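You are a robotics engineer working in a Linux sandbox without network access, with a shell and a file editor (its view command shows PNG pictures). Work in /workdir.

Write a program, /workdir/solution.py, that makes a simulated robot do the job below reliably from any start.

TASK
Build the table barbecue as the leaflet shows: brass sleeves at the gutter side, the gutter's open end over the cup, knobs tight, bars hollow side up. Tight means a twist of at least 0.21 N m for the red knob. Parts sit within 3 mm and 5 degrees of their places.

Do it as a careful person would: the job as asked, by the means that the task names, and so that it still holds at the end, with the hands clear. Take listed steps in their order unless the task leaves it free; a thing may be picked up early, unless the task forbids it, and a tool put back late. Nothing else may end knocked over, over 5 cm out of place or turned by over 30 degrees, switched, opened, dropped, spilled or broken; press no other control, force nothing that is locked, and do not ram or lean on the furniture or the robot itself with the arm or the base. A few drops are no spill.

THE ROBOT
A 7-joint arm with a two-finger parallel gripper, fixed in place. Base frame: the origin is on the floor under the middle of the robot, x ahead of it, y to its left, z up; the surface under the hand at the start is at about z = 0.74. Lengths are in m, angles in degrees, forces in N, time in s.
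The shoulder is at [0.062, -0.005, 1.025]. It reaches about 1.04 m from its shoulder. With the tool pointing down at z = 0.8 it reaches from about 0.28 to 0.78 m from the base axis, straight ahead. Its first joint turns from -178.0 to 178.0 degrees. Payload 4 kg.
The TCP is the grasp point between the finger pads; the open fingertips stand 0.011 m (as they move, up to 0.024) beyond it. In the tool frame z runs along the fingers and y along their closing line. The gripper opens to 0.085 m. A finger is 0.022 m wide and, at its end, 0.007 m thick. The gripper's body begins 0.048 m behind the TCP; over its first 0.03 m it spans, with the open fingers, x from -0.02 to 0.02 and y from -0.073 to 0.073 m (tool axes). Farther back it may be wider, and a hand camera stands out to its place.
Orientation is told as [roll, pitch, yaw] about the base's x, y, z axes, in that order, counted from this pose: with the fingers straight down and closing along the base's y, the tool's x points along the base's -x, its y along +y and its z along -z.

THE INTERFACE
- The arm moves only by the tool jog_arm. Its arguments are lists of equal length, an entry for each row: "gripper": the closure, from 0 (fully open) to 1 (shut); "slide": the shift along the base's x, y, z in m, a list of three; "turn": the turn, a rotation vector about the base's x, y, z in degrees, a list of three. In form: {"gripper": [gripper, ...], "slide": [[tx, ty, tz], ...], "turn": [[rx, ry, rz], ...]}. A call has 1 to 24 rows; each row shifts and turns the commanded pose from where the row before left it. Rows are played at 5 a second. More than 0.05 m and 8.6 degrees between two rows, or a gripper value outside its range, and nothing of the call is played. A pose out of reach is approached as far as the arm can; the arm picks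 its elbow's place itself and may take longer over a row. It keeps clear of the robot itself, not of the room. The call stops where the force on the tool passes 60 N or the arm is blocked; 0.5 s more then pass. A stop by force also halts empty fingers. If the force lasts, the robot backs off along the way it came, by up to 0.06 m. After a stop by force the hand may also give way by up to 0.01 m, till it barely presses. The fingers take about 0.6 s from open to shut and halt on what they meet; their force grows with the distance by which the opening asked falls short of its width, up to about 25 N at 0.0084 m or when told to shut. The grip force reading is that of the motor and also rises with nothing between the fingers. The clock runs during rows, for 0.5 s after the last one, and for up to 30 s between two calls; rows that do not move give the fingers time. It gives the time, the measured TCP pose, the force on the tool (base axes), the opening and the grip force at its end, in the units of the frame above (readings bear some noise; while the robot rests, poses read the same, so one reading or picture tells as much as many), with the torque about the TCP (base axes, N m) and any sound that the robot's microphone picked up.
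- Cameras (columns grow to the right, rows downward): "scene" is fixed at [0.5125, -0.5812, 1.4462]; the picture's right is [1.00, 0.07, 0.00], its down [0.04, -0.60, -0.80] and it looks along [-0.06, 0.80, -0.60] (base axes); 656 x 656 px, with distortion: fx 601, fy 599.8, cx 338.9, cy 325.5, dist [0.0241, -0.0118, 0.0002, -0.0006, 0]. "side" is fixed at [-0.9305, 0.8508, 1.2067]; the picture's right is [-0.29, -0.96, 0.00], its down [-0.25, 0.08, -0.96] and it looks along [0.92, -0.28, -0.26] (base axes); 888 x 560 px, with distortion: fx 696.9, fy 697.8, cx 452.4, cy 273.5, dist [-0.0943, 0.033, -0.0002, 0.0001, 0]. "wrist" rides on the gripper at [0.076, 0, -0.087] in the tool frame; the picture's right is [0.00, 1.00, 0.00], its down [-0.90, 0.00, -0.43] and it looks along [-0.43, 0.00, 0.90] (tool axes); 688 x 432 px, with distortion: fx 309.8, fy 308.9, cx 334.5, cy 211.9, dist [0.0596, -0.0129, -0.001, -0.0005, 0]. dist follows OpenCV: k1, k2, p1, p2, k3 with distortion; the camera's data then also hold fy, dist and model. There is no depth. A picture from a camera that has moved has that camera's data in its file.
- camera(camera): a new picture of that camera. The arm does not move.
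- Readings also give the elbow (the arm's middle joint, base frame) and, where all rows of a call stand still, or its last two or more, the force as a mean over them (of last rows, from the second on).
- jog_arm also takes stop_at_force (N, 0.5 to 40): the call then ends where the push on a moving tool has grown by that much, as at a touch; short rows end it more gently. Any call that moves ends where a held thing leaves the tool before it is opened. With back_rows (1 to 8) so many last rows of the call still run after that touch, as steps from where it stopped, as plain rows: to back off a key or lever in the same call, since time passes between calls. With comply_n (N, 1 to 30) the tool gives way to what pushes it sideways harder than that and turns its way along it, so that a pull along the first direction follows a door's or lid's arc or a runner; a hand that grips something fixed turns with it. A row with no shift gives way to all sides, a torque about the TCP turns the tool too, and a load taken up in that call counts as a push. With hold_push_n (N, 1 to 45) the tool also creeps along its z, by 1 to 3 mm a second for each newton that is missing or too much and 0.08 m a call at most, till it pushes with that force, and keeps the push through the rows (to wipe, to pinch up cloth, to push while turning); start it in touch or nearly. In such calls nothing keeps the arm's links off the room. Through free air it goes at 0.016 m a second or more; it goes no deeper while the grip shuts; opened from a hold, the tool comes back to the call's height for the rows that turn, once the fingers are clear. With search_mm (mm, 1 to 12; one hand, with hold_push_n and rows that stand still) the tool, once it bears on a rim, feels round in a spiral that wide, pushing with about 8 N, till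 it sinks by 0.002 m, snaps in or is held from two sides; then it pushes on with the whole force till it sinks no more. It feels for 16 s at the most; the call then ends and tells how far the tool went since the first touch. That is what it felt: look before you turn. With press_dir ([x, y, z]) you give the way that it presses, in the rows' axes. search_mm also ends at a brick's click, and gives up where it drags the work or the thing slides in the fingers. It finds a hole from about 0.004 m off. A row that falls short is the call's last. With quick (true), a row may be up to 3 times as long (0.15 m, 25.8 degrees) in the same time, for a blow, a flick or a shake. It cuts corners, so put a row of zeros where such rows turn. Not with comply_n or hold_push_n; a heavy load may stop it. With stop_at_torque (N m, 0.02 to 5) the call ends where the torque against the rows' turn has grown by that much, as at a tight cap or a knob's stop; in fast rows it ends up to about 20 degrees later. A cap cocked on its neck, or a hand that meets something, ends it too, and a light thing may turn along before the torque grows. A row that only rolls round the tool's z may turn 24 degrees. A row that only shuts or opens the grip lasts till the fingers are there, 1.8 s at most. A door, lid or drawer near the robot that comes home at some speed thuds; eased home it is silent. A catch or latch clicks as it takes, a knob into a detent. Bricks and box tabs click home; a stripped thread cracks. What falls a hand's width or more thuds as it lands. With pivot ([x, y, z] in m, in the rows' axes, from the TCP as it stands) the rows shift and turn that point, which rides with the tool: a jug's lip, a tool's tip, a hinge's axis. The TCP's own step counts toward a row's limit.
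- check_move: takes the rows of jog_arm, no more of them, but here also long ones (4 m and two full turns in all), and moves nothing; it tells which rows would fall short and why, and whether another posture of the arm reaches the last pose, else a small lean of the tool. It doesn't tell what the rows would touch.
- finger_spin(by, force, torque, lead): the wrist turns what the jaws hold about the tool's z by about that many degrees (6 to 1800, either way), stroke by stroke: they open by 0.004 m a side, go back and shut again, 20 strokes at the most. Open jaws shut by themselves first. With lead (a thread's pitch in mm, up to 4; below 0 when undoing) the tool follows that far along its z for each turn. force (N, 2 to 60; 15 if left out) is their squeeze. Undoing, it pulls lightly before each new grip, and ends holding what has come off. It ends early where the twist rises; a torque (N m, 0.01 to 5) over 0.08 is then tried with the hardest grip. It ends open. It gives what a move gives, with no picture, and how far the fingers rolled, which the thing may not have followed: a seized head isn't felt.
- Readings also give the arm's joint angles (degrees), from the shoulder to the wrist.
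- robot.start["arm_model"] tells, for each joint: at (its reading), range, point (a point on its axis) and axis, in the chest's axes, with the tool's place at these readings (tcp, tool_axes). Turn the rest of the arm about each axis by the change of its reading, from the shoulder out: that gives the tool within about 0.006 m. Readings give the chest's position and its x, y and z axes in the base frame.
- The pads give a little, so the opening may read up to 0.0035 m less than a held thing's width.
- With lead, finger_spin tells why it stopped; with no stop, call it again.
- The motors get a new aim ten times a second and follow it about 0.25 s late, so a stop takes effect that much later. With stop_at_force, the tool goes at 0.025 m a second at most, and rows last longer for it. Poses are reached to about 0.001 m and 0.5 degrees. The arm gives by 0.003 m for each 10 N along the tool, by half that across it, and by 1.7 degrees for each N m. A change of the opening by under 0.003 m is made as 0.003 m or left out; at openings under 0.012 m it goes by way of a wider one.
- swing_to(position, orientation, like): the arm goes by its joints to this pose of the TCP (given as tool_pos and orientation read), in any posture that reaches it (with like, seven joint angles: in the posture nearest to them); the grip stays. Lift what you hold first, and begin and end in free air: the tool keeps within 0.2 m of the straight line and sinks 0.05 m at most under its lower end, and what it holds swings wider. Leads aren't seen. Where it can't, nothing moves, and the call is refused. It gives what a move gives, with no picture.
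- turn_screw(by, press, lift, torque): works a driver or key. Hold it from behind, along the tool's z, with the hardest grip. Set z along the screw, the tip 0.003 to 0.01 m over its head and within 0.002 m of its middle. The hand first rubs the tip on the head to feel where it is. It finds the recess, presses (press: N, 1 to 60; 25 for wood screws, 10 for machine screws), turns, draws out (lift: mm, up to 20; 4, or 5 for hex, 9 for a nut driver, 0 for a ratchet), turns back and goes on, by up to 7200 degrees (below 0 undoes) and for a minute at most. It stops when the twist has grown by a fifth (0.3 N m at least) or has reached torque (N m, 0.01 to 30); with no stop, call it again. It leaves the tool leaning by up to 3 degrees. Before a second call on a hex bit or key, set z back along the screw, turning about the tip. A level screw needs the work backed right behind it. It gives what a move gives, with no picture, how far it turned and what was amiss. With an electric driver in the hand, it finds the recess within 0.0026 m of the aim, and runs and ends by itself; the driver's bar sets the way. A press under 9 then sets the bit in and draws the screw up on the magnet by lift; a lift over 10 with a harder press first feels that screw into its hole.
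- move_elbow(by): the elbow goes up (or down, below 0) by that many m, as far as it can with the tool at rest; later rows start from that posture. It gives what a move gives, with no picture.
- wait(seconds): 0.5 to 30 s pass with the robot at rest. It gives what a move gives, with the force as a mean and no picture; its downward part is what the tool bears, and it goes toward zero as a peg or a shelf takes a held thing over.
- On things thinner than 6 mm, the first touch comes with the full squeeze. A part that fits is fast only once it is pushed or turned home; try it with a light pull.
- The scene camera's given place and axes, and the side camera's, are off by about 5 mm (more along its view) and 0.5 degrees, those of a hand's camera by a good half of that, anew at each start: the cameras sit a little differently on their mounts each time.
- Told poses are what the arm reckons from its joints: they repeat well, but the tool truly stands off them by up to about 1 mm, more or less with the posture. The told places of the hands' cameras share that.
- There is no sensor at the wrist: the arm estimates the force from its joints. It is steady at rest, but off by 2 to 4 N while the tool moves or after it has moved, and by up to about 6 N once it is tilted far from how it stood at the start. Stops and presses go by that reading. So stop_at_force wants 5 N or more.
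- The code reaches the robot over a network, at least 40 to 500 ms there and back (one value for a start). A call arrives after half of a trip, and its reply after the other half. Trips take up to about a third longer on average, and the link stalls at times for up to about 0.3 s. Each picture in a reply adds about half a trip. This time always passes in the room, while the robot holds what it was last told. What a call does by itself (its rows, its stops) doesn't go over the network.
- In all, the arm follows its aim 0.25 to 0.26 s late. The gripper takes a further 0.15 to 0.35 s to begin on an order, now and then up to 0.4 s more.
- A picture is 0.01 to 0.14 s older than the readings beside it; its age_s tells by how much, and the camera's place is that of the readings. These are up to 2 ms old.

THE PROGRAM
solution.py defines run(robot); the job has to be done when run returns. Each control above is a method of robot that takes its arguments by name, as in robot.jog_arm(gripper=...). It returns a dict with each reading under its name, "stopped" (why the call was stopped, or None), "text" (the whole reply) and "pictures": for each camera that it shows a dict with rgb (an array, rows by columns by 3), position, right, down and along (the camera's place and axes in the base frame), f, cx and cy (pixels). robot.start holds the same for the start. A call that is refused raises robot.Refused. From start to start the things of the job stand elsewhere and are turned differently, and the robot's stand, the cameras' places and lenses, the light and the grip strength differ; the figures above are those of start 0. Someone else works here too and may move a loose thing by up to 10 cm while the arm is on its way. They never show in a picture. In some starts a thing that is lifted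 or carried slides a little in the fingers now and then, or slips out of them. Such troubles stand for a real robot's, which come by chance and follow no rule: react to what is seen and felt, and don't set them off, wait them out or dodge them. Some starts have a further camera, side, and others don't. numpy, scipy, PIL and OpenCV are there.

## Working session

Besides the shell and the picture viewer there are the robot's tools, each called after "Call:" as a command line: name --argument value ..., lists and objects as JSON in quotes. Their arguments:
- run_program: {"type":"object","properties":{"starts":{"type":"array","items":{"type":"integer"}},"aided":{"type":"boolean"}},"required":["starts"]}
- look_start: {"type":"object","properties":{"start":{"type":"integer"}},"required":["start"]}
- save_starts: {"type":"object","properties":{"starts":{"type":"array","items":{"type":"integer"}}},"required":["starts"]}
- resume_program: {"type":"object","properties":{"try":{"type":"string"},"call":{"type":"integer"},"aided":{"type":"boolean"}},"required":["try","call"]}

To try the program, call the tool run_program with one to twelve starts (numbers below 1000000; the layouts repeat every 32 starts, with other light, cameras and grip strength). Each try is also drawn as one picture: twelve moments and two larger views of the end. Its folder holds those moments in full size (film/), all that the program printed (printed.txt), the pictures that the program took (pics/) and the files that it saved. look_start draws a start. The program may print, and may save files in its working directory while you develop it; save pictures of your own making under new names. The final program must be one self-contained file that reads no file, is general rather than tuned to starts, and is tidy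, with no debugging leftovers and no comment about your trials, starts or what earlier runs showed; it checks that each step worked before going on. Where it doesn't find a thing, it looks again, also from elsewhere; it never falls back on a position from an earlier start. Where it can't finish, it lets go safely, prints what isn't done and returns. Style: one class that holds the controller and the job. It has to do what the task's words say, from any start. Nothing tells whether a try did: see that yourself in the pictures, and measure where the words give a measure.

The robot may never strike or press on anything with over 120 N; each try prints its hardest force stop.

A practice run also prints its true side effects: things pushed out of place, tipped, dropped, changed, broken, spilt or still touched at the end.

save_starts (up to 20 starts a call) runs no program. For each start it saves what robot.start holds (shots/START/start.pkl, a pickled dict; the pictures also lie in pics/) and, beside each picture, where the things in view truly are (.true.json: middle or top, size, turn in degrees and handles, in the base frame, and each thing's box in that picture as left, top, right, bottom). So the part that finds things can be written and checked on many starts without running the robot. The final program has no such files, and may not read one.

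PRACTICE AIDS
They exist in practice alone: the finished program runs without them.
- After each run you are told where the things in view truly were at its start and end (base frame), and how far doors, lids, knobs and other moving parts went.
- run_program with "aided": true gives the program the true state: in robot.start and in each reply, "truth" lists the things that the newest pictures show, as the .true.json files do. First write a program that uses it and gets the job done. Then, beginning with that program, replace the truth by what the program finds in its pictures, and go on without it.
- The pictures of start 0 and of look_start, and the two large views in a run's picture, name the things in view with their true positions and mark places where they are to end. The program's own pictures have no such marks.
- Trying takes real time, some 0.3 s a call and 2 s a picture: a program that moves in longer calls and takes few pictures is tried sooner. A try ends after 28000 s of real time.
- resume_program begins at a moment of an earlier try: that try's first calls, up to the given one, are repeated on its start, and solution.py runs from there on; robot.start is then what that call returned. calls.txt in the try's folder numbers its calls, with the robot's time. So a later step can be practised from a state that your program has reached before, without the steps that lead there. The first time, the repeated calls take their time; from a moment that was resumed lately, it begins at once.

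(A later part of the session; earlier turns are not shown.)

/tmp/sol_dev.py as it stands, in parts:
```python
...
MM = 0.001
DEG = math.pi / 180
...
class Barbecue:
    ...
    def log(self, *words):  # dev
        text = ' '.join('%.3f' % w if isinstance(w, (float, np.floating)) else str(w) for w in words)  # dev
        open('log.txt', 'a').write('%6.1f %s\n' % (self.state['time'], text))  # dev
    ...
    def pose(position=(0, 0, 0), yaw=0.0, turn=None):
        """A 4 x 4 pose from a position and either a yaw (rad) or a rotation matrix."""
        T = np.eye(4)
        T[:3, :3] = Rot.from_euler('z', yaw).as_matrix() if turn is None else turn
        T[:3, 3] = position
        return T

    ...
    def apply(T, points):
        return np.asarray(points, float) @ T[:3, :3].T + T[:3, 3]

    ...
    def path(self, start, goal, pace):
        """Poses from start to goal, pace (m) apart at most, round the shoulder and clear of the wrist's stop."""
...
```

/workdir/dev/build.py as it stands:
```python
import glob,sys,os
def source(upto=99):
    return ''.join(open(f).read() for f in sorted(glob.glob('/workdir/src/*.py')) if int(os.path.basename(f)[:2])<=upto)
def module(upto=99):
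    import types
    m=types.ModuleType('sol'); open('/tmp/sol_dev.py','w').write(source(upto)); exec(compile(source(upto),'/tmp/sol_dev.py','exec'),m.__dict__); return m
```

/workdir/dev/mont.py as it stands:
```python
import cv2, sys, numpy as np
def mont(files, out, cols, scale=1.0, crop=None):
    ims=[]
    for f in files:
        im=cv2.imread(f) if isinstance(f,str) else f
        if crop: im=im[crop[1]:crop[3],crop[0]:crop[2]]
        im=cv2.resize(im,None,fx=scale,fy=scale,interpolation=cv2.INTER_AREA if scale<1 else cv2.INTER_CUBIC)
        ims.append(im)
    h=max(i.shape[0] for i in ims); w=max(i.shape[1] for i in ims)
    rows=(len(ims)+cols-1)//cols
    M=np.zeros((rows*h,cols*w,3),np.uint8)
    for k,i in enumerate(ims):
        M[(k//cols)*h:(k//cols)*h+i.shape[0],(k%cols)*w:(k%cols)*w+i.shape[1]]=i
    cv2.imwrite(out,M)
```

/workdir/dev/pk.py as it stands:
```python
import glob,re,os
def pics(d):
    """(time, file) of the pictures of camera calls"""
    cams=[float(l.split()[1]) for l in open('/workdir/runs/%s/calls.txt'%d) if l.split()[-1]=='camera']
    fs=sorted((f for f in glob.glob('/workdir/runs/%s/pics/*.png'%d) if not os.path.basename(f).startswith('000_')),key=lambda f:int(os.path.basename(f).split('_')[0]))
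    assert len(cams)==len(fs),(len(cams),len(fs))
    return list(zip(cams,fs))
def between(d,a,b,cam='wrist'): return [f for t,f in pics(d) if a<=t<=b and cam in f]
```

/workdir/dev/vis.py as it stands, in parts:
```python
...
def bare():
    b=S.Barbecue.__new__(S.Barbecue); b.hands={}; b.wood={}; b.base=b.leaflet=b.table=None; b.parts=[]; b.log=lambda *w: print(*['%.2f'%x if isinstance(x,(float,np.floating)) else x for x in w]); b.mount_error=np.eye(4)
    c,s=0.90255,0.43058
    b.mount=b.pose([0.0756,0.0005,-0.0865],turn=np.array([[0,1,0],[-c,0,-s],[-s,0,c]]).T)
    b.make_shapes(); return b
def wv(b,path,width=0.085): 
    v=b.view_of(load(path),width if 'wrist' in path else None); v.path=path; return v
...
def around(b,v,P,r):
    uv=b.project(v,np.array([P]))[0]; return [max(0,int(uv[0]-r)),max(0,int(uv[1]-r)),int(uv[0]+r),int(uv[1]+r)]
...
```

```bash
cd /workdir; python dev/cond.py runs/020_start{0,1,2} 2>&1 | head -1; python dev/cond.py 020_start{0,1,2,3,4,6} | sed -e 's/<j \[ */<j/g; s/  */ /g; s/<askew[^>]*>//g; s/<follow[^>]*>//g; s/rescan {}//g' | cut -c1-420
```

```text
== runs/020_start0
== 020_start0

44 drpkno p25 r0: rc.88 rc.74 rc.59 <dropped [-105.8 -197.5 68.1 | -0.15 -0.17 79.54]>   rescan {'knob': 1}  <state knob missing 0 []>
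133 laybla p55 r90: rc.90 rc.90 rc.83 <j136 71 57 131 -8 19 -102]> h.77 h.76 set0.0 <j35 51 10 97 -57 54 -39]>    <state black sleeve missing 0 [(90, '[-15.8 -148.9 ')]>
202 upbla p55 r0: rc.90 rc.88 rc.73 <j36 49 13 97 -56 57 -40]> h.95 h.88 set-0.2 <j93 66 38 137 -8 -57 -46]> <state black sleeve missing 0 []>
255 drpbra p10 r0: rc.91 rc.85 rc.79 <dropped [-76.0 -212.2 54.6 | -0.14 0.05 105.05]>  rescan {'knob': 1} rescan {'knob': 1} rescan {'knob': 1} <state brass sleeve missing 0 [(90, '[-64.7 -232.0 ')]>
368 upbra p20 r90: rc.80 rc.78 rc.71 <j73 32 12 130 46 -2 -63]> h.83 h.85 set0.3 <j82 49 11 92 19 40 -102]> <state brass sleeve missing 0 [(90, '[-115.8 -144.0')]>
425 upbra p55 r0: rc.89 rc.92 rc.70 <j69 54 -26 91 65 66 39]> h.81 h.78 set0.8 <j108 60 28 128 -42 -40 -25]> <state brass sleeve missing 0 []>
474 laykno p55 r90: rc.83 rc.64 rc.49 <j136 93 81 126 -64 37 -42]> h.57 h.65 set-0.3 <j43 63 58 106 -83 87 -20]>  rescan {'knob': 2}  <state knob missing 0 [(90, '[140.4 -188.3 ')]>
557 upkno p55 r0: rc.76 rc.69 rc.57 <j30 51 34 105 -69 68 -28]> h.74 h.71(0.8,-0.4,0.2|3.81) set-2.2 <j93 88 71 83 -22 65 -98]> <state knob missing 0 []>
614 drpcup p15 r0: rc.82 rc.86 rc.76 <dropped [314.6 -6.1 43.9 | 0.05 -0.11 65.99]>   <state cup missing 0 []>
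654 laykno p55 r90: rc.76 rc.61 rc.50 <j88 77 60 85 -9 61 -105]> h.67 h.69 set-1.2 <j35 53 -26 102 68 62 28]>  rescan {'knob': 1}  <state knob missing 0 [(90, '[189.1 -201.5 ')]>
748 upkno p55 r0: rc.65 rc.57 rc.50 <j31 53 -32 100 66 68 29]> h.70 h.58(0.2,-0.7,2.8|0.07) set0.1 <j85 75 51 84 0 60 -114]> <state knob missing 0 []>  <end []>
== 020_start1

33 drpkno p10 r0: rc.58 rc.05  
72 laybla p55 r90: rc.96 rc.97 rc.80 <j-61 75 -54 138 10 -2 96]> h.73 h.68 set0.4 <j72 47 -18 118 80 49 24]>    <state black sleeve missing 0 [(90, '[-114.8 -113.1')]>
122 upbla p55 r0: rc.91 rc.80 rc.52 <j69 45 -22 118 78 51 28]> h.82 h.84 set1.1 <j126 82 66 90 -19 59 -100]> <state black sleeve missing 0 []>
176 drpcup p10 r0: rc.68 rc.67 rc.67 <dropped [287.0 15.4 43.0 | 0.10 0.00 70.93]>   <state cup missing 0 []>
209 laykno p55 r90: rc.77 rc.61 rc.51 <j-45 73 -53 132 6 17 108]> h.55 h.51 set-0.9 <j105 62 42 84 -68 83 -28]>
248 laykno p55 r180: rc.63 rc.65 rc.53 <j162 88 76 75 -27 70 -92]> h.57 h.57 set0.5 <j88 61 -52 112 100 72 39]>  rescan {'knob': 1}  <state knob missing 0 [(180, '[-450.1 -275.0')]>
324 upkno p35 r90: rc.77 rc.64 rc.52 <j114 57 -23 120 108 71 -166]> h.68(1.5,0.4,0.2|-0.71) h.63 set-0.9 <j95 71 -57 81 79 94 25]> <state knob missing 0 [(90, '[-457.7 -287.0')]>
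380 upkno p55 r0: rc.59 rc.53 rc.37 <j64 60 -36 82 -3 54 -71]> h.71(0.7,-0.3,-2.7|3.33) h.65 set-1.4 <j152 64 31 130 -42 -42 -32]> <state knob missing 0 []>
413 drpkno p10 r0: rc.72 rc.61 rc.59 <dropped [183.9 -190.0 67.5 | -0.11 -0.11 124.45]>   <state knob missing 0 []>
449 laybra p35 r90: <travel fell short [ 62. 73. 119. 98. 111. -117. -175.]> <straightened [ 62. 72. 120. 97. 112. -118. -175.] [ 19. 13. -4. 88. > rc.94 rc.96 rc.83 <j16 45 -31 126 -38 21 -48]> h.67 h.56 set-1.4 <j114 62 -26 124 106 78 -176]>   <state brass sleeve missing 0 [(90, '[-404.0 -265.4')]>
522 upbra p35 r0: rc.40 rc.59 rc.60 <j108 62 -36 122 102 85 -170]> h.73 h.79 set0.0 <j95 61 -46 101 79 78 24]> <state brass sleeve missing 0 []> rescan {'knob': 1} <end []>
== 020_start2

42 drpkno p25 r0: rc.76 rc.74 rc.44 <dropped [-50.1 -174.5 82.0 | -0.00 0.00 164.42]>   rescan {'knob': 1} rescan {'knob': 1} rescan {'knob': 1} <state knob missing 1 []>
160 laykno p55 r90: rc.78 rc.61 rc.41 <j112 74 61 128 -19 15 -85]> h.58 h.63 set-0.6 <j37 47 28 122 150 11 -18]> <travel fell short [ 35. 78. 121. 86. 97. -117. -175.]> <straightened [ 35. 75. 121. 84. 98. -118. -176.] [ -5. 13. -5. 88. >  rescan {'knob': 2} rescan {'knob': 2} rescan {'knob': 2} <state knob missing 2 []>
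312 drpbra p10 r0: rc.79 rc.86 rc.77 <dropped [-104.8 -168.4 78.9 | 0.03 -0.03 104.97]>   rescan {'gutter': 1, 'knob': 2} rescan {'knob': 2} rescan {'knob': 1} <state brass sleeve missing 0 []>
430 laykno p55 r90: rc.89 rc.73 rc.56 <j2 65 -43 127 92 -17 3]> h.55 h.57 set-0.5 <j114 72 60 80 154 -58 -87]> <travel fell short [ 98. 78. 121. 84. 96. -117. -175.]> <straightened [ 97. 76. 121. 83. 97. -118. -176.] [ 56. 13. -7. 88. >   rescan {'gutter': 1, 'knob': 1} rescan {'knob': 2} rescan {'knob': 1} <state knob missing 1 [(90, '[-136.7 -146.9'), (90, '[413.5 -268.3 ')]>
601 upkno p55 r0: rc.77 rc.76 rc.43 <j73 59 -24 77 55 75 38]> h.70 h.70 set-0.9 <j-2 76 -52 127 37 -8 60]> <state knob missing 1 [(90, '[413.5 -268.3 ')]>
656 upkno p35 r0: rc.75 rc.76 rc.69 <j4 59 -30 129 -56 -77 14]> h.65 h.66 set0.8 <j-48 76 -65 81 -147 -58 83]> <state knob missing 1 []>
696 drpbla p15 r0: rc.89 rc.95 rc.60 <dropped [12.7 -189.9 44.1 | 0.17 0.23 92.76]>   rescan {'knob': 1} rescan {'knob': 1} rescan {'knob': 1} <state black sleeve missing 0 [(90, '[34.0 -195.7 1')]>
802 upbla p20 r90: rc.69 rc.51 rc.59 <j-3 80 -91 126 -79 -78 108]> h.79(-0.0,-0.9,-2.5|0.05) h.75 set-0.1 <j48 78 -78 90 -94 -96 26]> <state black sleeve missing 0 [(90, '[-189.4 -206.9')]>
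855 upbla p55 r0: <travel fell short [ 51. 77. -92. 68. -103. -118. 175.]> <straightened [ 51. 76. -92. 68. -104. -118. 175.] [ 67. 13. -5. 88. 1. 8> rc.96 rc.81 rc.69 <j94 53 7 86 32 59 50]> h.97 h.92 set0.7 <j140 91 78 94 -37 51 -76]> <state black sleeve missing 0 []>
914 laycup p55 r90: rc.54 rc.74 rc.80 <j23 62 2 84 22 -22 -18]> h.92 h.94 set-0.4 <j-18 56 -41 110 106 53 52]>  rescan {'knob': 1} rescan {'knob': 1} rescan {'knob': 1} <state cup missing 0 [(90, '[491.4 -270.4 ')]>
1039 upcup p35 r0: rc.86 rc.89 rc.73 <j7 55 -13 120 124 60 -166]> h.81 h.79 set0.5 <j-43 72 -51 69 16 60 -85]> <state cup missing 0 []> rescan {'knob': 1} <end []>
== 020_start3

40 drpkno p30 r0: rc.86 rc.86 rc.76 <dropped [-110.5 -177.1 80.3 | -0.10 -0.11 77.22]>   rescan {'gutter': 1} rescan {'knob': 1}  <state knob missing 0 []>
159 laybra p55 r90: rc.97 rc.88 rc.74 <j-16 74 -57 125 65 -1 30]> h.87(-0.0,-0.3,-2.8|-0.13) h.79 set-0.8 <j74 53 45 124 -110 58 -40]>   <state brass sleeve missing 0 [(90, '[-181.0 -192.1')]>
228 upbra p35 r0: rc.72 rc.71 rc.68 <j53 56 27 132 -124 76 169]> h.59 h.66 set0.9 <j9 74 -61 81 -152 -57 87]> <state brass sleeve missing 0 []>
271 drpkno p30 r0: rc.76 rc.75 rc.57 <dropped [7.9 -204.2 37.6 | 0.14 0.17 125.57]> <travel fell short [ 4. 89. -131. 92. -88. -112. 175.]> <straightened [ 6. 88. -136. 89. -87. -117. 176.] [ 38. 12. -2. 88. 0. 8>    <state knob missing 0 []>   <state cup missing 0 []>
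350 drpbla p25 r0: rc.95 rc.99 rc.84 <dropped [150.8 -223.6 44.0 | -0.17 -0.13 62.97]>   <state black sleeve missing 0 []>
388 laykno p35 r90: rc.67 rc.58 rc.57 <j81 59 21 74 16 64 58]> h.68 h.67 set-1.1 <j46 63 -28 129 -31 -74 20]> <travel fell short [ 25. 78. -116. 77. -91. -111. 175.]> <straightened [ 28. 79. -122. 75. -87. -117. 176.] [ 50. 13. -8. 88. 2. 8>   <state knob missing 0 [(90, '[-151.8 -135.4')]>
460 upkno p35 r0: rc.72 rc.66 rc.66 <j47 58 -27 130 -32 -70 20]> h.69 h.68 set0.7 <j78 60 10 72 28 62 56]> <state knob missing 0 []>  <end []>
== 020_start4

41 drpkno p10 r0: rc.73 rc.64 rc.58 <dropped [166.5 72.9 124.5 | -0.12 0.24 64.55]>   rescan {'knob': 1}  <state knob missing 0 [(180, '[198.5 75.4 21')]>
121 upkno p55 r90: rc.71 rc.60 rc.48 <j11 73 -7 37 -30 74 -78]> h.48 h.50 set-2.1 <j-15 90 -63 40 13 82 105]> <state knob missing 0 [(90, '[238.3 -30.3 1')]>
178 upkno p0 r90: rc.72(-0.8,3.2) rc.57 rc.55 <j7 63 -40 63 39 66 69]> h.61 h.61 set0.6 <j23 59 -1 63 1 58 -91]> <state knob missing 0 [(90, '[211.7 -19.7 1')]>
212 upkno p55 r0: rc.68 rc.65 rc.59 <j0 67 -17 54 -20 71 -67]> h.50 h.68 set-0.9 <j-16 94 -76 40 25 82 100]> <state knob missing 0 []>
248 laybra p55 r90: rc.91 rc.94 rc.81 <j68 61 -35 128 -99 -84 -9]> <travel stopped in row 15: the held thing left the tool; the command [ 27. 30. -38. 1> <j27 30 -38 137 -71 -22 68]> FAILED 8.800 stopped in row 15: the held thing left the tool  rescan {'gutter': 1}  <state brass sleeve missing 0 [(90, '[-77.8 -244.2 ')]>
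312 upbra p0 r90: rc.84 rc.86 rc.66 <j10 71 -85 121 -104 -76 99]> <travel fell short [ 27. 94. -114. 99. -89. -115. 175.]> <swing refused> <travel fell short [ 28. 83. -118. 93. -100. -118. 175.]> <swing refused> <j28 77 -119 90 -104 -118 175]> FAILED 19.500 None   <state brass sleeve missing 0 [(90, '[-31.0 -155.2 ')]>
362 upbra p55 r0: rc.80 rc.64 rc.51 <j-16 85 -86 99 -123 -64 58]> h.65 h.65 set2.2 <j68 73 -38 78 -106 -99 19]> <state brass sleeve missing 0 []>
402 drpkno p10 r0: rc.62(1.0,2.7) rc.68 rc.50 <dropped [29.7 -220.7 52.6 | 0.06 -0.17 168.02]>   rescan {'knob': 1} rescan {'knob': 1} rescan {'knob': 1} <state knob missing 1 []>
503 laycup p55 r90: rc.94 rc.87 rc.78 <j22 58 6 96 -1 -29 -6]> h.94 h.86 set-0.8 <j-4 59 -26 83 65 67 42]>  rescan {'knob': 1} rescan {'knob': 2} rescan {'knob': 1} <state cup missing 0 [(90, '[463.5 -282.8 ')]>
632 upcup p55 r0: rc.75 rc.87 rc.83 <j3 54 -12 84 55 60 49]> h.87 h.86 set0.2 <j-48 65 -35 128 9 -51 41]> <state cup missing 0 []>
688 drpbla p10 r0: rc.94 rc.92 rc.75 <dropped [7.2 -153.6 57.0 | 0.30 0.15 83.42]>   rescan {'knob': 1} rescan {'knob': 1}  <state black sleeve missing 0 []>
791 laykno p35 r90: rc.71 rc.69 rc.46 <j17 70 30 47 -58 90 -48]> h.65 h.62 set-0.1 <j-6 81 -20 41 -30 84 121]>   <state knob missing 0 [(90, '[-85.3 -262.5 '), (90, '[211.6 -20.7 1')]>
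859 upkno p55 r0: rc.66 rc.47 rc.32 <j88 44 2 111 35 52 28]> h.70(1.6,-0.8,-5.0|1.90) h.72 set-1.3 <j-24 79 -55 124 11 17 100]> <state knob missing 0 [(90, '[211.6 -20.7 1')]>
898 upkno p55 r0: rc.70 rc.57 rc.54 <j16 68 26 54 -56 84 -50]> h.63 h.68 set-0.7 <j-8 82 -29 41 -21 82 118]> <state knob missing 0 []> rescan {'knob': 1} <end []>
== 020_start6

43 drpkno p10 r0: rc.61 rc.62 rc.52 <dropped [39.9 -153.7 74.8 | 0.00 0.19 -163.09]>   rescan {'knob': 1}  <state knob missing 0 [(90, '[39.2 -103.3 1')]> NO PLAN
128 laykno p55 r90: rc.72 rc.55 rc.53 <j129 56 27 125 36 41 -156]> h.58 h.61 set-1.0 <j88 50 7 100 -66 45 -45]>   <state knob missing 0 [(90, '[39.2 -103.3 1'), (90, '[-387.7 -281.1')]> NO PLAN
198 drpbra p10 r0: rc.87 rc.81 rc.75 <dropped [-106.2 -192.1 68.7 | 0.00 -0.00 120.00]>    <state brass sleeve missing 0 []>
235 laycup p55 r90: rc.82 rc.83 rc.84 <j-38 65 -42 121 64 -19 17]> h.92 h.87 set0.1 <j14 51 25 107 -78 55 -35]>   <state cup missing 0 [(90, '[312.8 -86.0 1')]>
296 upcup p55 r0: rc.66 rc.88 rc.89 <j15 48 27 107 -76 57 -38]> h.82 h.83 set2.0 <j-16 58 -12 130 48 -51 15]> <state cup missing 0 []>
345 drpkno p10 r0: rc.76 rc.69 rc.63 <dropped [-125.8 -159.0 95.7 | -0.13 0.13 96.64]>    <state knob missing 0 [(90, '[39.2 -103.3 1'), (90, '[-387.7 -281.1')]> NO PLAN
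381 laybla p55 r90: rc.97 rc.98 rc.92 <j-55 60 -33 129 -34 31 154]> h.79(-0.7,-0.2,-1.6|-1.83) h.75 set-1.3 <j-46 74 -65 100 -141 -40 66]>   <state black sleeve missing 0 [(90, '[360.8 -161.9 ')]>
441 upbla p55 r0: rc.95 rc.90 rc.71 <j-47 75 -73 100 -133 -47 57]> h.81 h.87 set1.6 <j-60 80 -58 123 -24 -5 121]> <state black sleeve missing 0 []> rescan {'knob': 1} <end [('knob', 90)]>
```

```bash
cd /workdir && for s in 2 4; do echo == $s; grep -E "knob|rescan|dropped" runs/020_start$s/log.txt | awk -v a=$([ $s = 2 ] && echo 40 || echo 402) -v b=$([ $s = 2 ] && echo 165 || echo 505) '$1>=a && $1<=b' | cut -c1-110 | head -44; done
```

```text
== 2
  42.5     knob 0.695 0.721 361 [-9.1 -300.0 0.0 | 0.00 0.00 -0.00]
  42.5     knob 0.688 0.784 363 [220.9 12.2 -0.0 | -0.00 -0.00 0.00]
  42.5     knob 0.598 0.729 424 [-146.0 -265.2 -0.0 | 0.00 0.00 0.00]
  42.5     knob 0.593 0.747 281 [152.4 -281.7 -0.0 | 0.00 0.00 -0.00]
  42.5 rescan {}
  42.5 knob [220.9 12.2 -0.0 | -0.00 -0.00 0.00]
  42.5 knob [-9.1 -300.0 0.0 | 0.00 0.00 -0.00]
  42.5 knob [152.4 -281.7 -0.0 | 0.00 0.00 -0.00]
  42.5 knob [-146.0 -265.2 -0.0 | 0.00 0.00 0.00]
  78.0 NOTE dropped [-50.1 -174.5 82.0 | -0.00 0.00 164.42]
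  91.8     fallen knob ['0.71 0.00', '0.31 0.00', '0.31 0.02', '0.33 0.00']
  91.8     knob 0.660 0.714 425 [-145.9 -265.0 -0.0 | 0.00 0.00 0.00]
  91.8     fallen knob ['0.38 0.00', '0.41 0.01', '0.40 0.01', '0.29 0.00']
  91.8     knob 0.496 0.381 427 [-31.4 -262.5 0.0 | 0.00 -0.00 0.00]
  91.8 rescan {'knob': 1}
 123.6     fallen knob ['0.78 0.00', '0.37 0.01', '0.33 0.00', '0.35 0.00']
 123.6     knob 0.705 0.785 363 [221.0 12.1 0.0 | -0.00 -0.00 -0.00]
 123.6     fallen knob ['0.31 0.00', '0.44 0.01', '0.33 0.02', '0.26 0.00']
 123.6     knob 0.607 0.443 281 [-40.4 -271.3 13.9 | 177.68 89.99 -138.06]
 123.6     fallen knob ['0.73 0.00', '0.35 0.01', '0.32 0.01', '0.37 0.00']
 123.6     knob 0.595 0.733 278 [-146.0 -265.2 -0.0 | 0.00 0.00 0.00]
 123.6     fallen knob ['0.76 0.00', '0.37 0.01', '0.35 0.01', '0.36 0.00']
 123.6     knob 0.591 0.765 281 [152.7 -281.4 -0.0 | 0.00 0.00 0.00]
 123.6 rescan {'knob': 1}
 160.5     fallen knob ['0.78 0.00', '0.32 0.00', '0.35 0.01', '0.36 0.00']
 160.5     knob 0.702 0.776 358 [221.0 12.3 -0.0 | 0.00 -0.00 -0.00]
 160.5     fallen knob ['0.34 0.00', '0.36 0.01', '0.31 0.01', '0.23 0.00']
 160.5     knob 0.619 0.343 426 [-31.0 -263.2 0.0 | -0.00 -0.00 -0.00]
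 160.5     fallen knob ['0.74 0.00', '0.35 0.01', '0.30 0.01', '0.24 0.00']
 160.5     knob 0.618 0.737 426 [152.6 -281.5 -0.0 | 0.00 0.00 0.00]
 160.5     fallen knob ['0.73 0.00', '0.33 0.00', '0.29 0.02', '0.26 0.00']
 160.5     knob 0.608 0.730 414 [-146.1 -265.3 -0.0 | 0.00 0.00 -0.00]
 160.5 rescan {'knob': 1}
 160.5 NOTE state knob missing 1 []
== 4
 424.0 NOTE dropped [29.7 -220.7 52.6 | 0.06 -0.17 168.02]
 436.9     fallen knob ['0.72 0.00', '0.35 0.00', '0.29 0.01', '0.28 0.00']
 436.9     knob 0.569 0.716 429 [122.5 -256.9 -0.0 | 0.00 0.00 -0.00]
 436.9     fallen knob ['0.39 0.00', '0.38 0.00', '0.37 0.65', '0.27 0.19']
 436.9     knob 0.421 0.371 544 [-85.3 -258.9 14.0 | -179.28 89.37 23.42]
 436.9     knob 0.120 0.101 430 [-117.1 -264.8 0.0 | -0.00 -0.00 0.00]
 436.9 rescan {'knob': 1}
 467.1     fallen knob ['0.73 0.00', '0.32 0.01', '0.30 0.00', '0.35 0.01']
 467.1     knob 0.656 0.733 359 [226.1 -24.6 -0.0 | 0.00 -0.00 -0.00]
 467.1     fallen knob ['0.70 0.00', '0.34 0.00', '0.34 0.01', '0.25 0.00']
 467.1     knob 0.578 0.698 281 [123.2 -257.1 -0.0 | -0.00 0.00 -0.00]
 467.1     fallen knob ['0.34 0.00', '0.39 0.02', '0.39 0.53', '0.28 0.21']
 467.1     knob 0.376 0.393 340 [-85.8 -259.1 14.1 | -179.25 89.81 24.52]
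 467.1     fallen knob ['0.71 0.00', '0.33 0.01', '0.30 0.01', '0.32 0.02']
 467.1     knob 0.309 0.710 367 [-193.2 -182.9 -0.0 | -0.00 0.00 -0.00]
 467.1     knob 0.137 0.217 291 [-110.9 -261.8 0.0 | -0.00 -0.00 -0.00]
 467.1 rescan {'knob': 1}
 503.2     fallen knob ['0.73 0.00', '0.34 0.00', '0.36 0.01', '0.30 0.01']
 503.2     knob 0.666 0.734 357 [225.8 -24.5 0.0 | 0.00 -0.00 -0.00]
 503.2     fallen knob ['0.70 0.00', '0.30 0.01', '0.30 0.01', '0.29 0.00']
 503.2     knob 0.624 0.705 357 [123.1 -257.1 -0.0 | -0.00 -0.00 -0.00]
 503.2     fallen knob ['0.65 0.00', '0.28 0.00', '0.25 0.01', '0.24 0.02']
 503.2     knob 0.389 0.648 370 [-193.4 -182.9 -0.0 | 0.00 0.00 -0.00]
 503.2     fallen knob ['0.39 0.00', '0.44 0.01', '0.44 0.56', '0.31 0.09']
 503.2     knob 0.360 0.438 510 [-85.8 -259.3 14.0 | -173.05 89.95 28.40]
 503.2 rescan {'knob': 1}
 503.2 NOTE state knob missing 1 []
```

```bash
cd /workdir && cat > /tmp/a.py <<'E'
import sys; sys.path.insert(0,'/workdir/dev')
from vis import *
import pk,pickle,re
b=bare()
def basepose(d):
    L=[l for l in open('runs/%s/log.txt'%d) if l.split()[1]=='base'][:2]
    l=max(L,key=lambda l:float(l.split()[3])); n=list(map(float,re.findall(r'-?\d+\.?\d*',l)))
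    b.mount_error=b.pose(np.array(n[9:12])*MM,turn=Rot.from_euler('xyz',n[12:15],degrees=True).as_matrix())
    return b.pose(np.array(n[3:6])*MM,n[8]*DEG)
if __name__=='__main__':
  ims=[]
  for d,t0,t1,at in (('020_start2',80,92,(-31,-263)),('020_start4',425,437,(-85,-259)),('020_start6',60,85,(39,-110))):
    P=b.apply(basepose(d),[at[0]*MM,at[1]*MM,0.014])
    for f in pk.between(d,t0,t1)[-3:]:
        v=wv(b,f); c=around(b,v,P,45)
        im=cv2.imread(f)[c[1]:c[3],c[0]:c[2]]
        if im.size: ims.append(cv2.resize(im,None,fx=3.5,fy=3.5,interpolation=cv2.INTER_CUBIC))
  mont(ims,'v/a.png',3)
E
cp /tmp/a.py dev/bp.py; python /tmp/a.py
```

```text
(no output)
```

View /workdir/v/a.png

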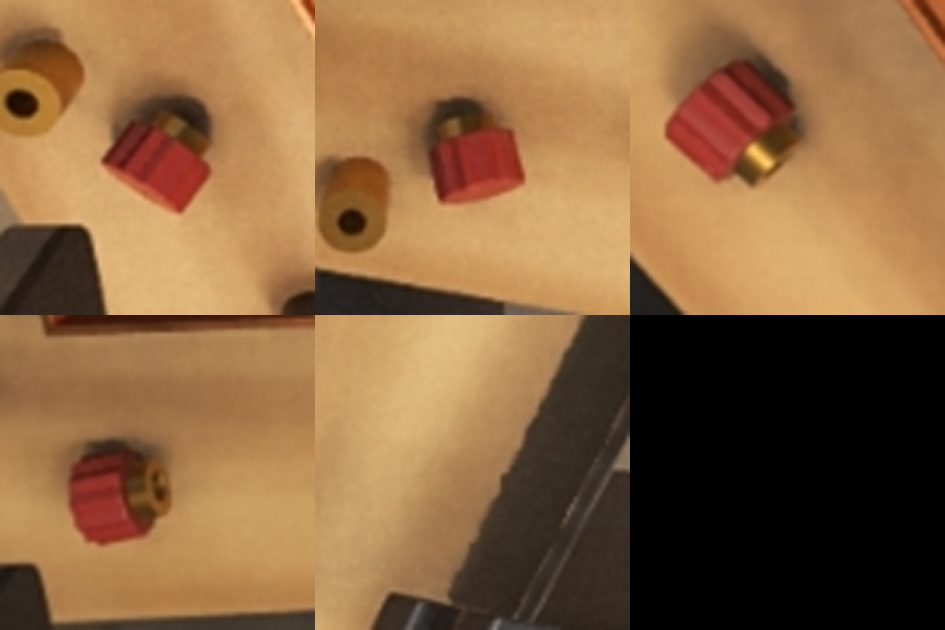

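```bash
cd /workdir && grep -n -i -B2 -A1 "swing" runs/020_start4/calls.txt | cut -c1-220 | head -20; grep -h -A1 "fallen knob" runs/020_start{1,4}/log.txt | grep -B1 -E " 21\.[0-9] \|" | cut -c1-120 | head; for s in 0 1 2 3 4 6; do grep -h -A1 "fallen [bc]" runs/020_start$s/log.txt | grep -v "^--" | paste - - | awk '{print}' | sed 's/  */ /g; s/ 0\.00\x27/\x27/g' | cut -c1-130; done | grep -v -E "\['0\.[6-9]" | sort -t"'" -k4 -r | head -40
```

```text
1-1 1.1 s jog_arm
2-2 2.0 s jog_arm
3:3 5.7 s swing_to
4-4 10.8 s jog_arm
 324.1     fallen knob ['0.51 0.00', '0.39 0.28', '0.31 0.01', '0.69 0.79']
 324.1     knob 0.205 0.693 291 [-450.1 -275.0 21.7 | -180.00 0.00 -180.00]
--
 121.7     fallen knob ['0.47 0.00', '0.34 0.01', '0.28 0.02', '0.77 0.79']
 121.7     knob 0.204 0.766 584 [198.5 75.4 21.7 | 180.00 -0.00 180.00]
 441.5 fallen black sleeve ['0.30', '0.85', '0.84']	 441.5 black sleeve 0.720 0.846 338 [360.8 -161.9 10.5 | -133.01 90.00 0.00]
 202.7 fallen black sleeve ['0.32', '0.85', '0.84']	 202.7 black sleeve 0.722 0.854 318 [-15.8 -148.9 10.5 | 10.15 90.00 0.00]
 999.4 fallen cup ['0.30', '0.78', '0.81']	 999.4 cup 0.763 0.812 233 [491.4 -270.8 17.5 | 168.06 90.00 0.00]
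 763.8 fallen black sleeve ['0.32', '0.77', '0.87']	 763.8 black sleeve 0.894 0.869 99 [33.4 -195.1 10.5 | 81.80 90.00 0.00]
 802.5 fallen black sleeve ['0.24', '0.77', '0.80']	 802.5 black sleeve 0.720 0.803 289 [34.0 -195.7 10.5 | 82.10 90.00 0.00]
 362.3 fallen brass sleeve ['0.42', '0.77', '0.75']	 362.3 brass sleeve 0.462 0.766 284 [-31.0 -155.2 10.5 | 3.34 90.00 0.00]
 368.5 fallen brass sleeve ['0.19', '0.76', '0.80']	 368.5 brass sleeve 0.388 0.799 263 [-64.7 -232.0 10.5 | 88.06 90.00 0.00]
 971.7 fallen cup ['0.25', '0.75', '0.79']	 971.7 cup 0.803 0.791 295 [492.0 -271.3 17.5 | 168.50 90.00 0.00]
 312.5 fallen brass sleeve ['0.28', '0.75', '0.78']	 312.5 brass sleeve 0.672 0.784 197 [-77.8 -244.2 10.5 | 88.30 90.00 0.00]
 122.9 fallen black sleeve ['0.37', '0.75', '0.76']	 122.9 black sleeve 0.757 0.757 317 [-114.8 -113.1 10.5 | 134.39 90.00 0.00]
 284.6 fallen brass sleeve ['0.25', '0.74', '0.79']	 284.6 brass sleeve 0.726 0.785 282 [-78.1 -243.7 10.5 | 87.58 90.00 0.00]
 293.5 fallen brass sleeve ['0.26', '0.74', '0.77']	 293.5 brass sleeve 0.510 0.768 280 [-64.6 -232.2 10.5 | 87.56 90.00 0.00]
 733.3 fallen black sleeve ['0.23', '0.74', '0.74']	 733.3 black sleeve 0.707 0.740 281 [34.0 -195.7 10.5 | 81.58 90.00 0.00]
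 567.7 fallen cup ['0.29', '0.74', '0.69']	 567.7 cup 0.780 0.740 357 [463.7 -283.7 17.5 | -140.96 90.00 0.00]
 296.1 fallen cup ['0.29', '0.72', '0.76']	 296.1 cup 0.726 0.756 354 [312.8 -86.0 17.5 | 57.55 90.00 0.00]
 329.4 fallen brass sleeve ['0.26', '0.72', '0.74']	 329.4 brass sleeve 0.510 0.743 158 [-64.5 -232.1 10.5 | 88.48 90.00 0.00]
 595.5 fallen cup ['0.37', '0.69', '0.59']	 595.5 cup 0.701 0.689 286 [463.3 -282.9 17.5 | -141.03 90.00 0.00]
 632.6 fallen cup ['0.32', '0.68', '0.62']	 632.6 cup 0.728 0.677 381 [463.5 -282.8 17.5 | -140.86 90.00 0.00]
1039.0 fallen cup ['0.24', '0.67', '0.75']	1039.0 cup 0.801 0.755 345 [491.4 -270.4 17.5 | 167.59 90.00 0.00]
 228.7 fallen brass sleeve ['0.26', '0.66', '0.67']	 228.7 brass sleeve 0.443 0.672 269 [-181.0 -192.1 10.5 | 47.89 90.00 0.00]
 202.7 fallen black sleeve ['0.30', '0.56', '0.53']	 202.7 black sleeve 0.430 0.557 336 [9.8 -153.5 10.5 | -169.84 90.00 0.00]
 522.9 fallen brass sleeve ['0.27', '0.54', '0.54']	 522.9 brass sleeve 0.656 0.540 277 [-404.0 -265.4 10.5 | 84.62 90.00 0.00]
 284.6 fallen brass sleeve ['0.16', '0.49', '0.50']	 284.6 brass sleeve 0.227 0.503 258 [-16.6 -186.9 10.5 | 91.45 90.00 0.00]
 441.5 fallen black sleeve ['0.26', '0.46', '0.42']	 441.5 black sleeve 0.533 0.457 270 [314.1 -113.9 10.5 | -61.54 90.00 0.00]
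 441.5 fallen black sleeve ['0.27', '0.44', '0.39']	 441.5 black sleeve 0.459 0.441 318 [317.5 -114.8 10.5 | -76.11 90.00 0.00]
1119.8 fallen black sleeve ['0.23', '0.38', '0.41']	1119.8 black sleeve 0.872 0.408 139 [494.5 -269.3 10.5 | 135.53 90.00 0.00]
 557.3 fallen black sleeve ['0.28', '0.37', '0.39']	 557.3 black sleeve 0.259 0.390 241 [361.0 38.6 10.5 | 85.21 90.00 0.00]
 516.6 fallen black sleeve ['0.13', '0.37', '0.33']	 516.6 black sleeve 0.394 0.368 111 [-280.4 209.6 10.5 | -94.61 90.00 0.00]
 516.6 fallen black sleeve ['0.22', '0.37', '0.33']	 516.6 black sleeve 0.320 0.366 317 [308.9 -99.7 10.5 | -14.81 90.00 0.00]
 368.5 fallen black sleeve ['0.32', '0.37', '0.33']	 368.5 black sleeve 0.606 0.321 297 [358.6 30.8 0.0 | -0.00 0.00 -0.00]
 516.6 fallen black sleeve ['0.11', '0.36', '0.31']	 516.6 black sleeve 0.609 0.360 97 [-282.7 237.1 10.5 | -92.09 90.00 0.00]
 368.5 fallen black sleeve ['0.25', '0.35', '0.38']	 368.5 black sleeve 0.262 0.384 353 [361.0 39.0 10.5 | 85.95 90.00 0.00]
 329.4 fallen black sleeve ['0.27', '0.35', '0.37']	 329.4 black sleeve 0.248 0.366 245 [360.9 39.0 10.5 | 85.90 90.00 0.00]
 516.6 fallen black sleeve ['0.29', '0.35', '0.36']	 516.6 black sleeve 0.359 0.359 285 [342.7 -103.9 10.5 | 162.74 90.00 0.00]
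 748.4 fallen black sleeve ['0.28', '0.35', '0.32']	 748.4 black sleeve 0.654 0.349 285 [354.8 -7.3 10.5 | -141.30 90.00 0.00]
 590.0 fallen black sleeve ['0.25', '0.35', '0.31']	 590.0 black sleeve 0.650 0.352 253 [269.2 38.1 10.5 | -41.49 90.00 0.00]
 791.7 fallen black sleeve ['0.49', '0.35', '0.30']	 791.7 black sleeve 0.228 0.494 340 [-128.9 -123.0 -0.0 | -0.00 -0.00 0.00]
 530.3 fallen cup ['0.24', '0.35', '0.28']	 530.3 cup 0.504 0.349 139 [-58.8 -225.6 17.5 | 20.93 90.00 0.00]
 999.4 fallen black sleeve ['0.30', '0.34', '0.42']	 999.4 black sleeve 0.657 0.418 157 [488.0 -273.6 10.5 | 144.25 90.00 0.00]
 324.1 fallen black sleeve ['0.25', '0.34', '0.32']	 324.1 black sleeve 0.631 0.342 245 [268.9 38.8 10.5 | -40.26 90.00 0.00]
```

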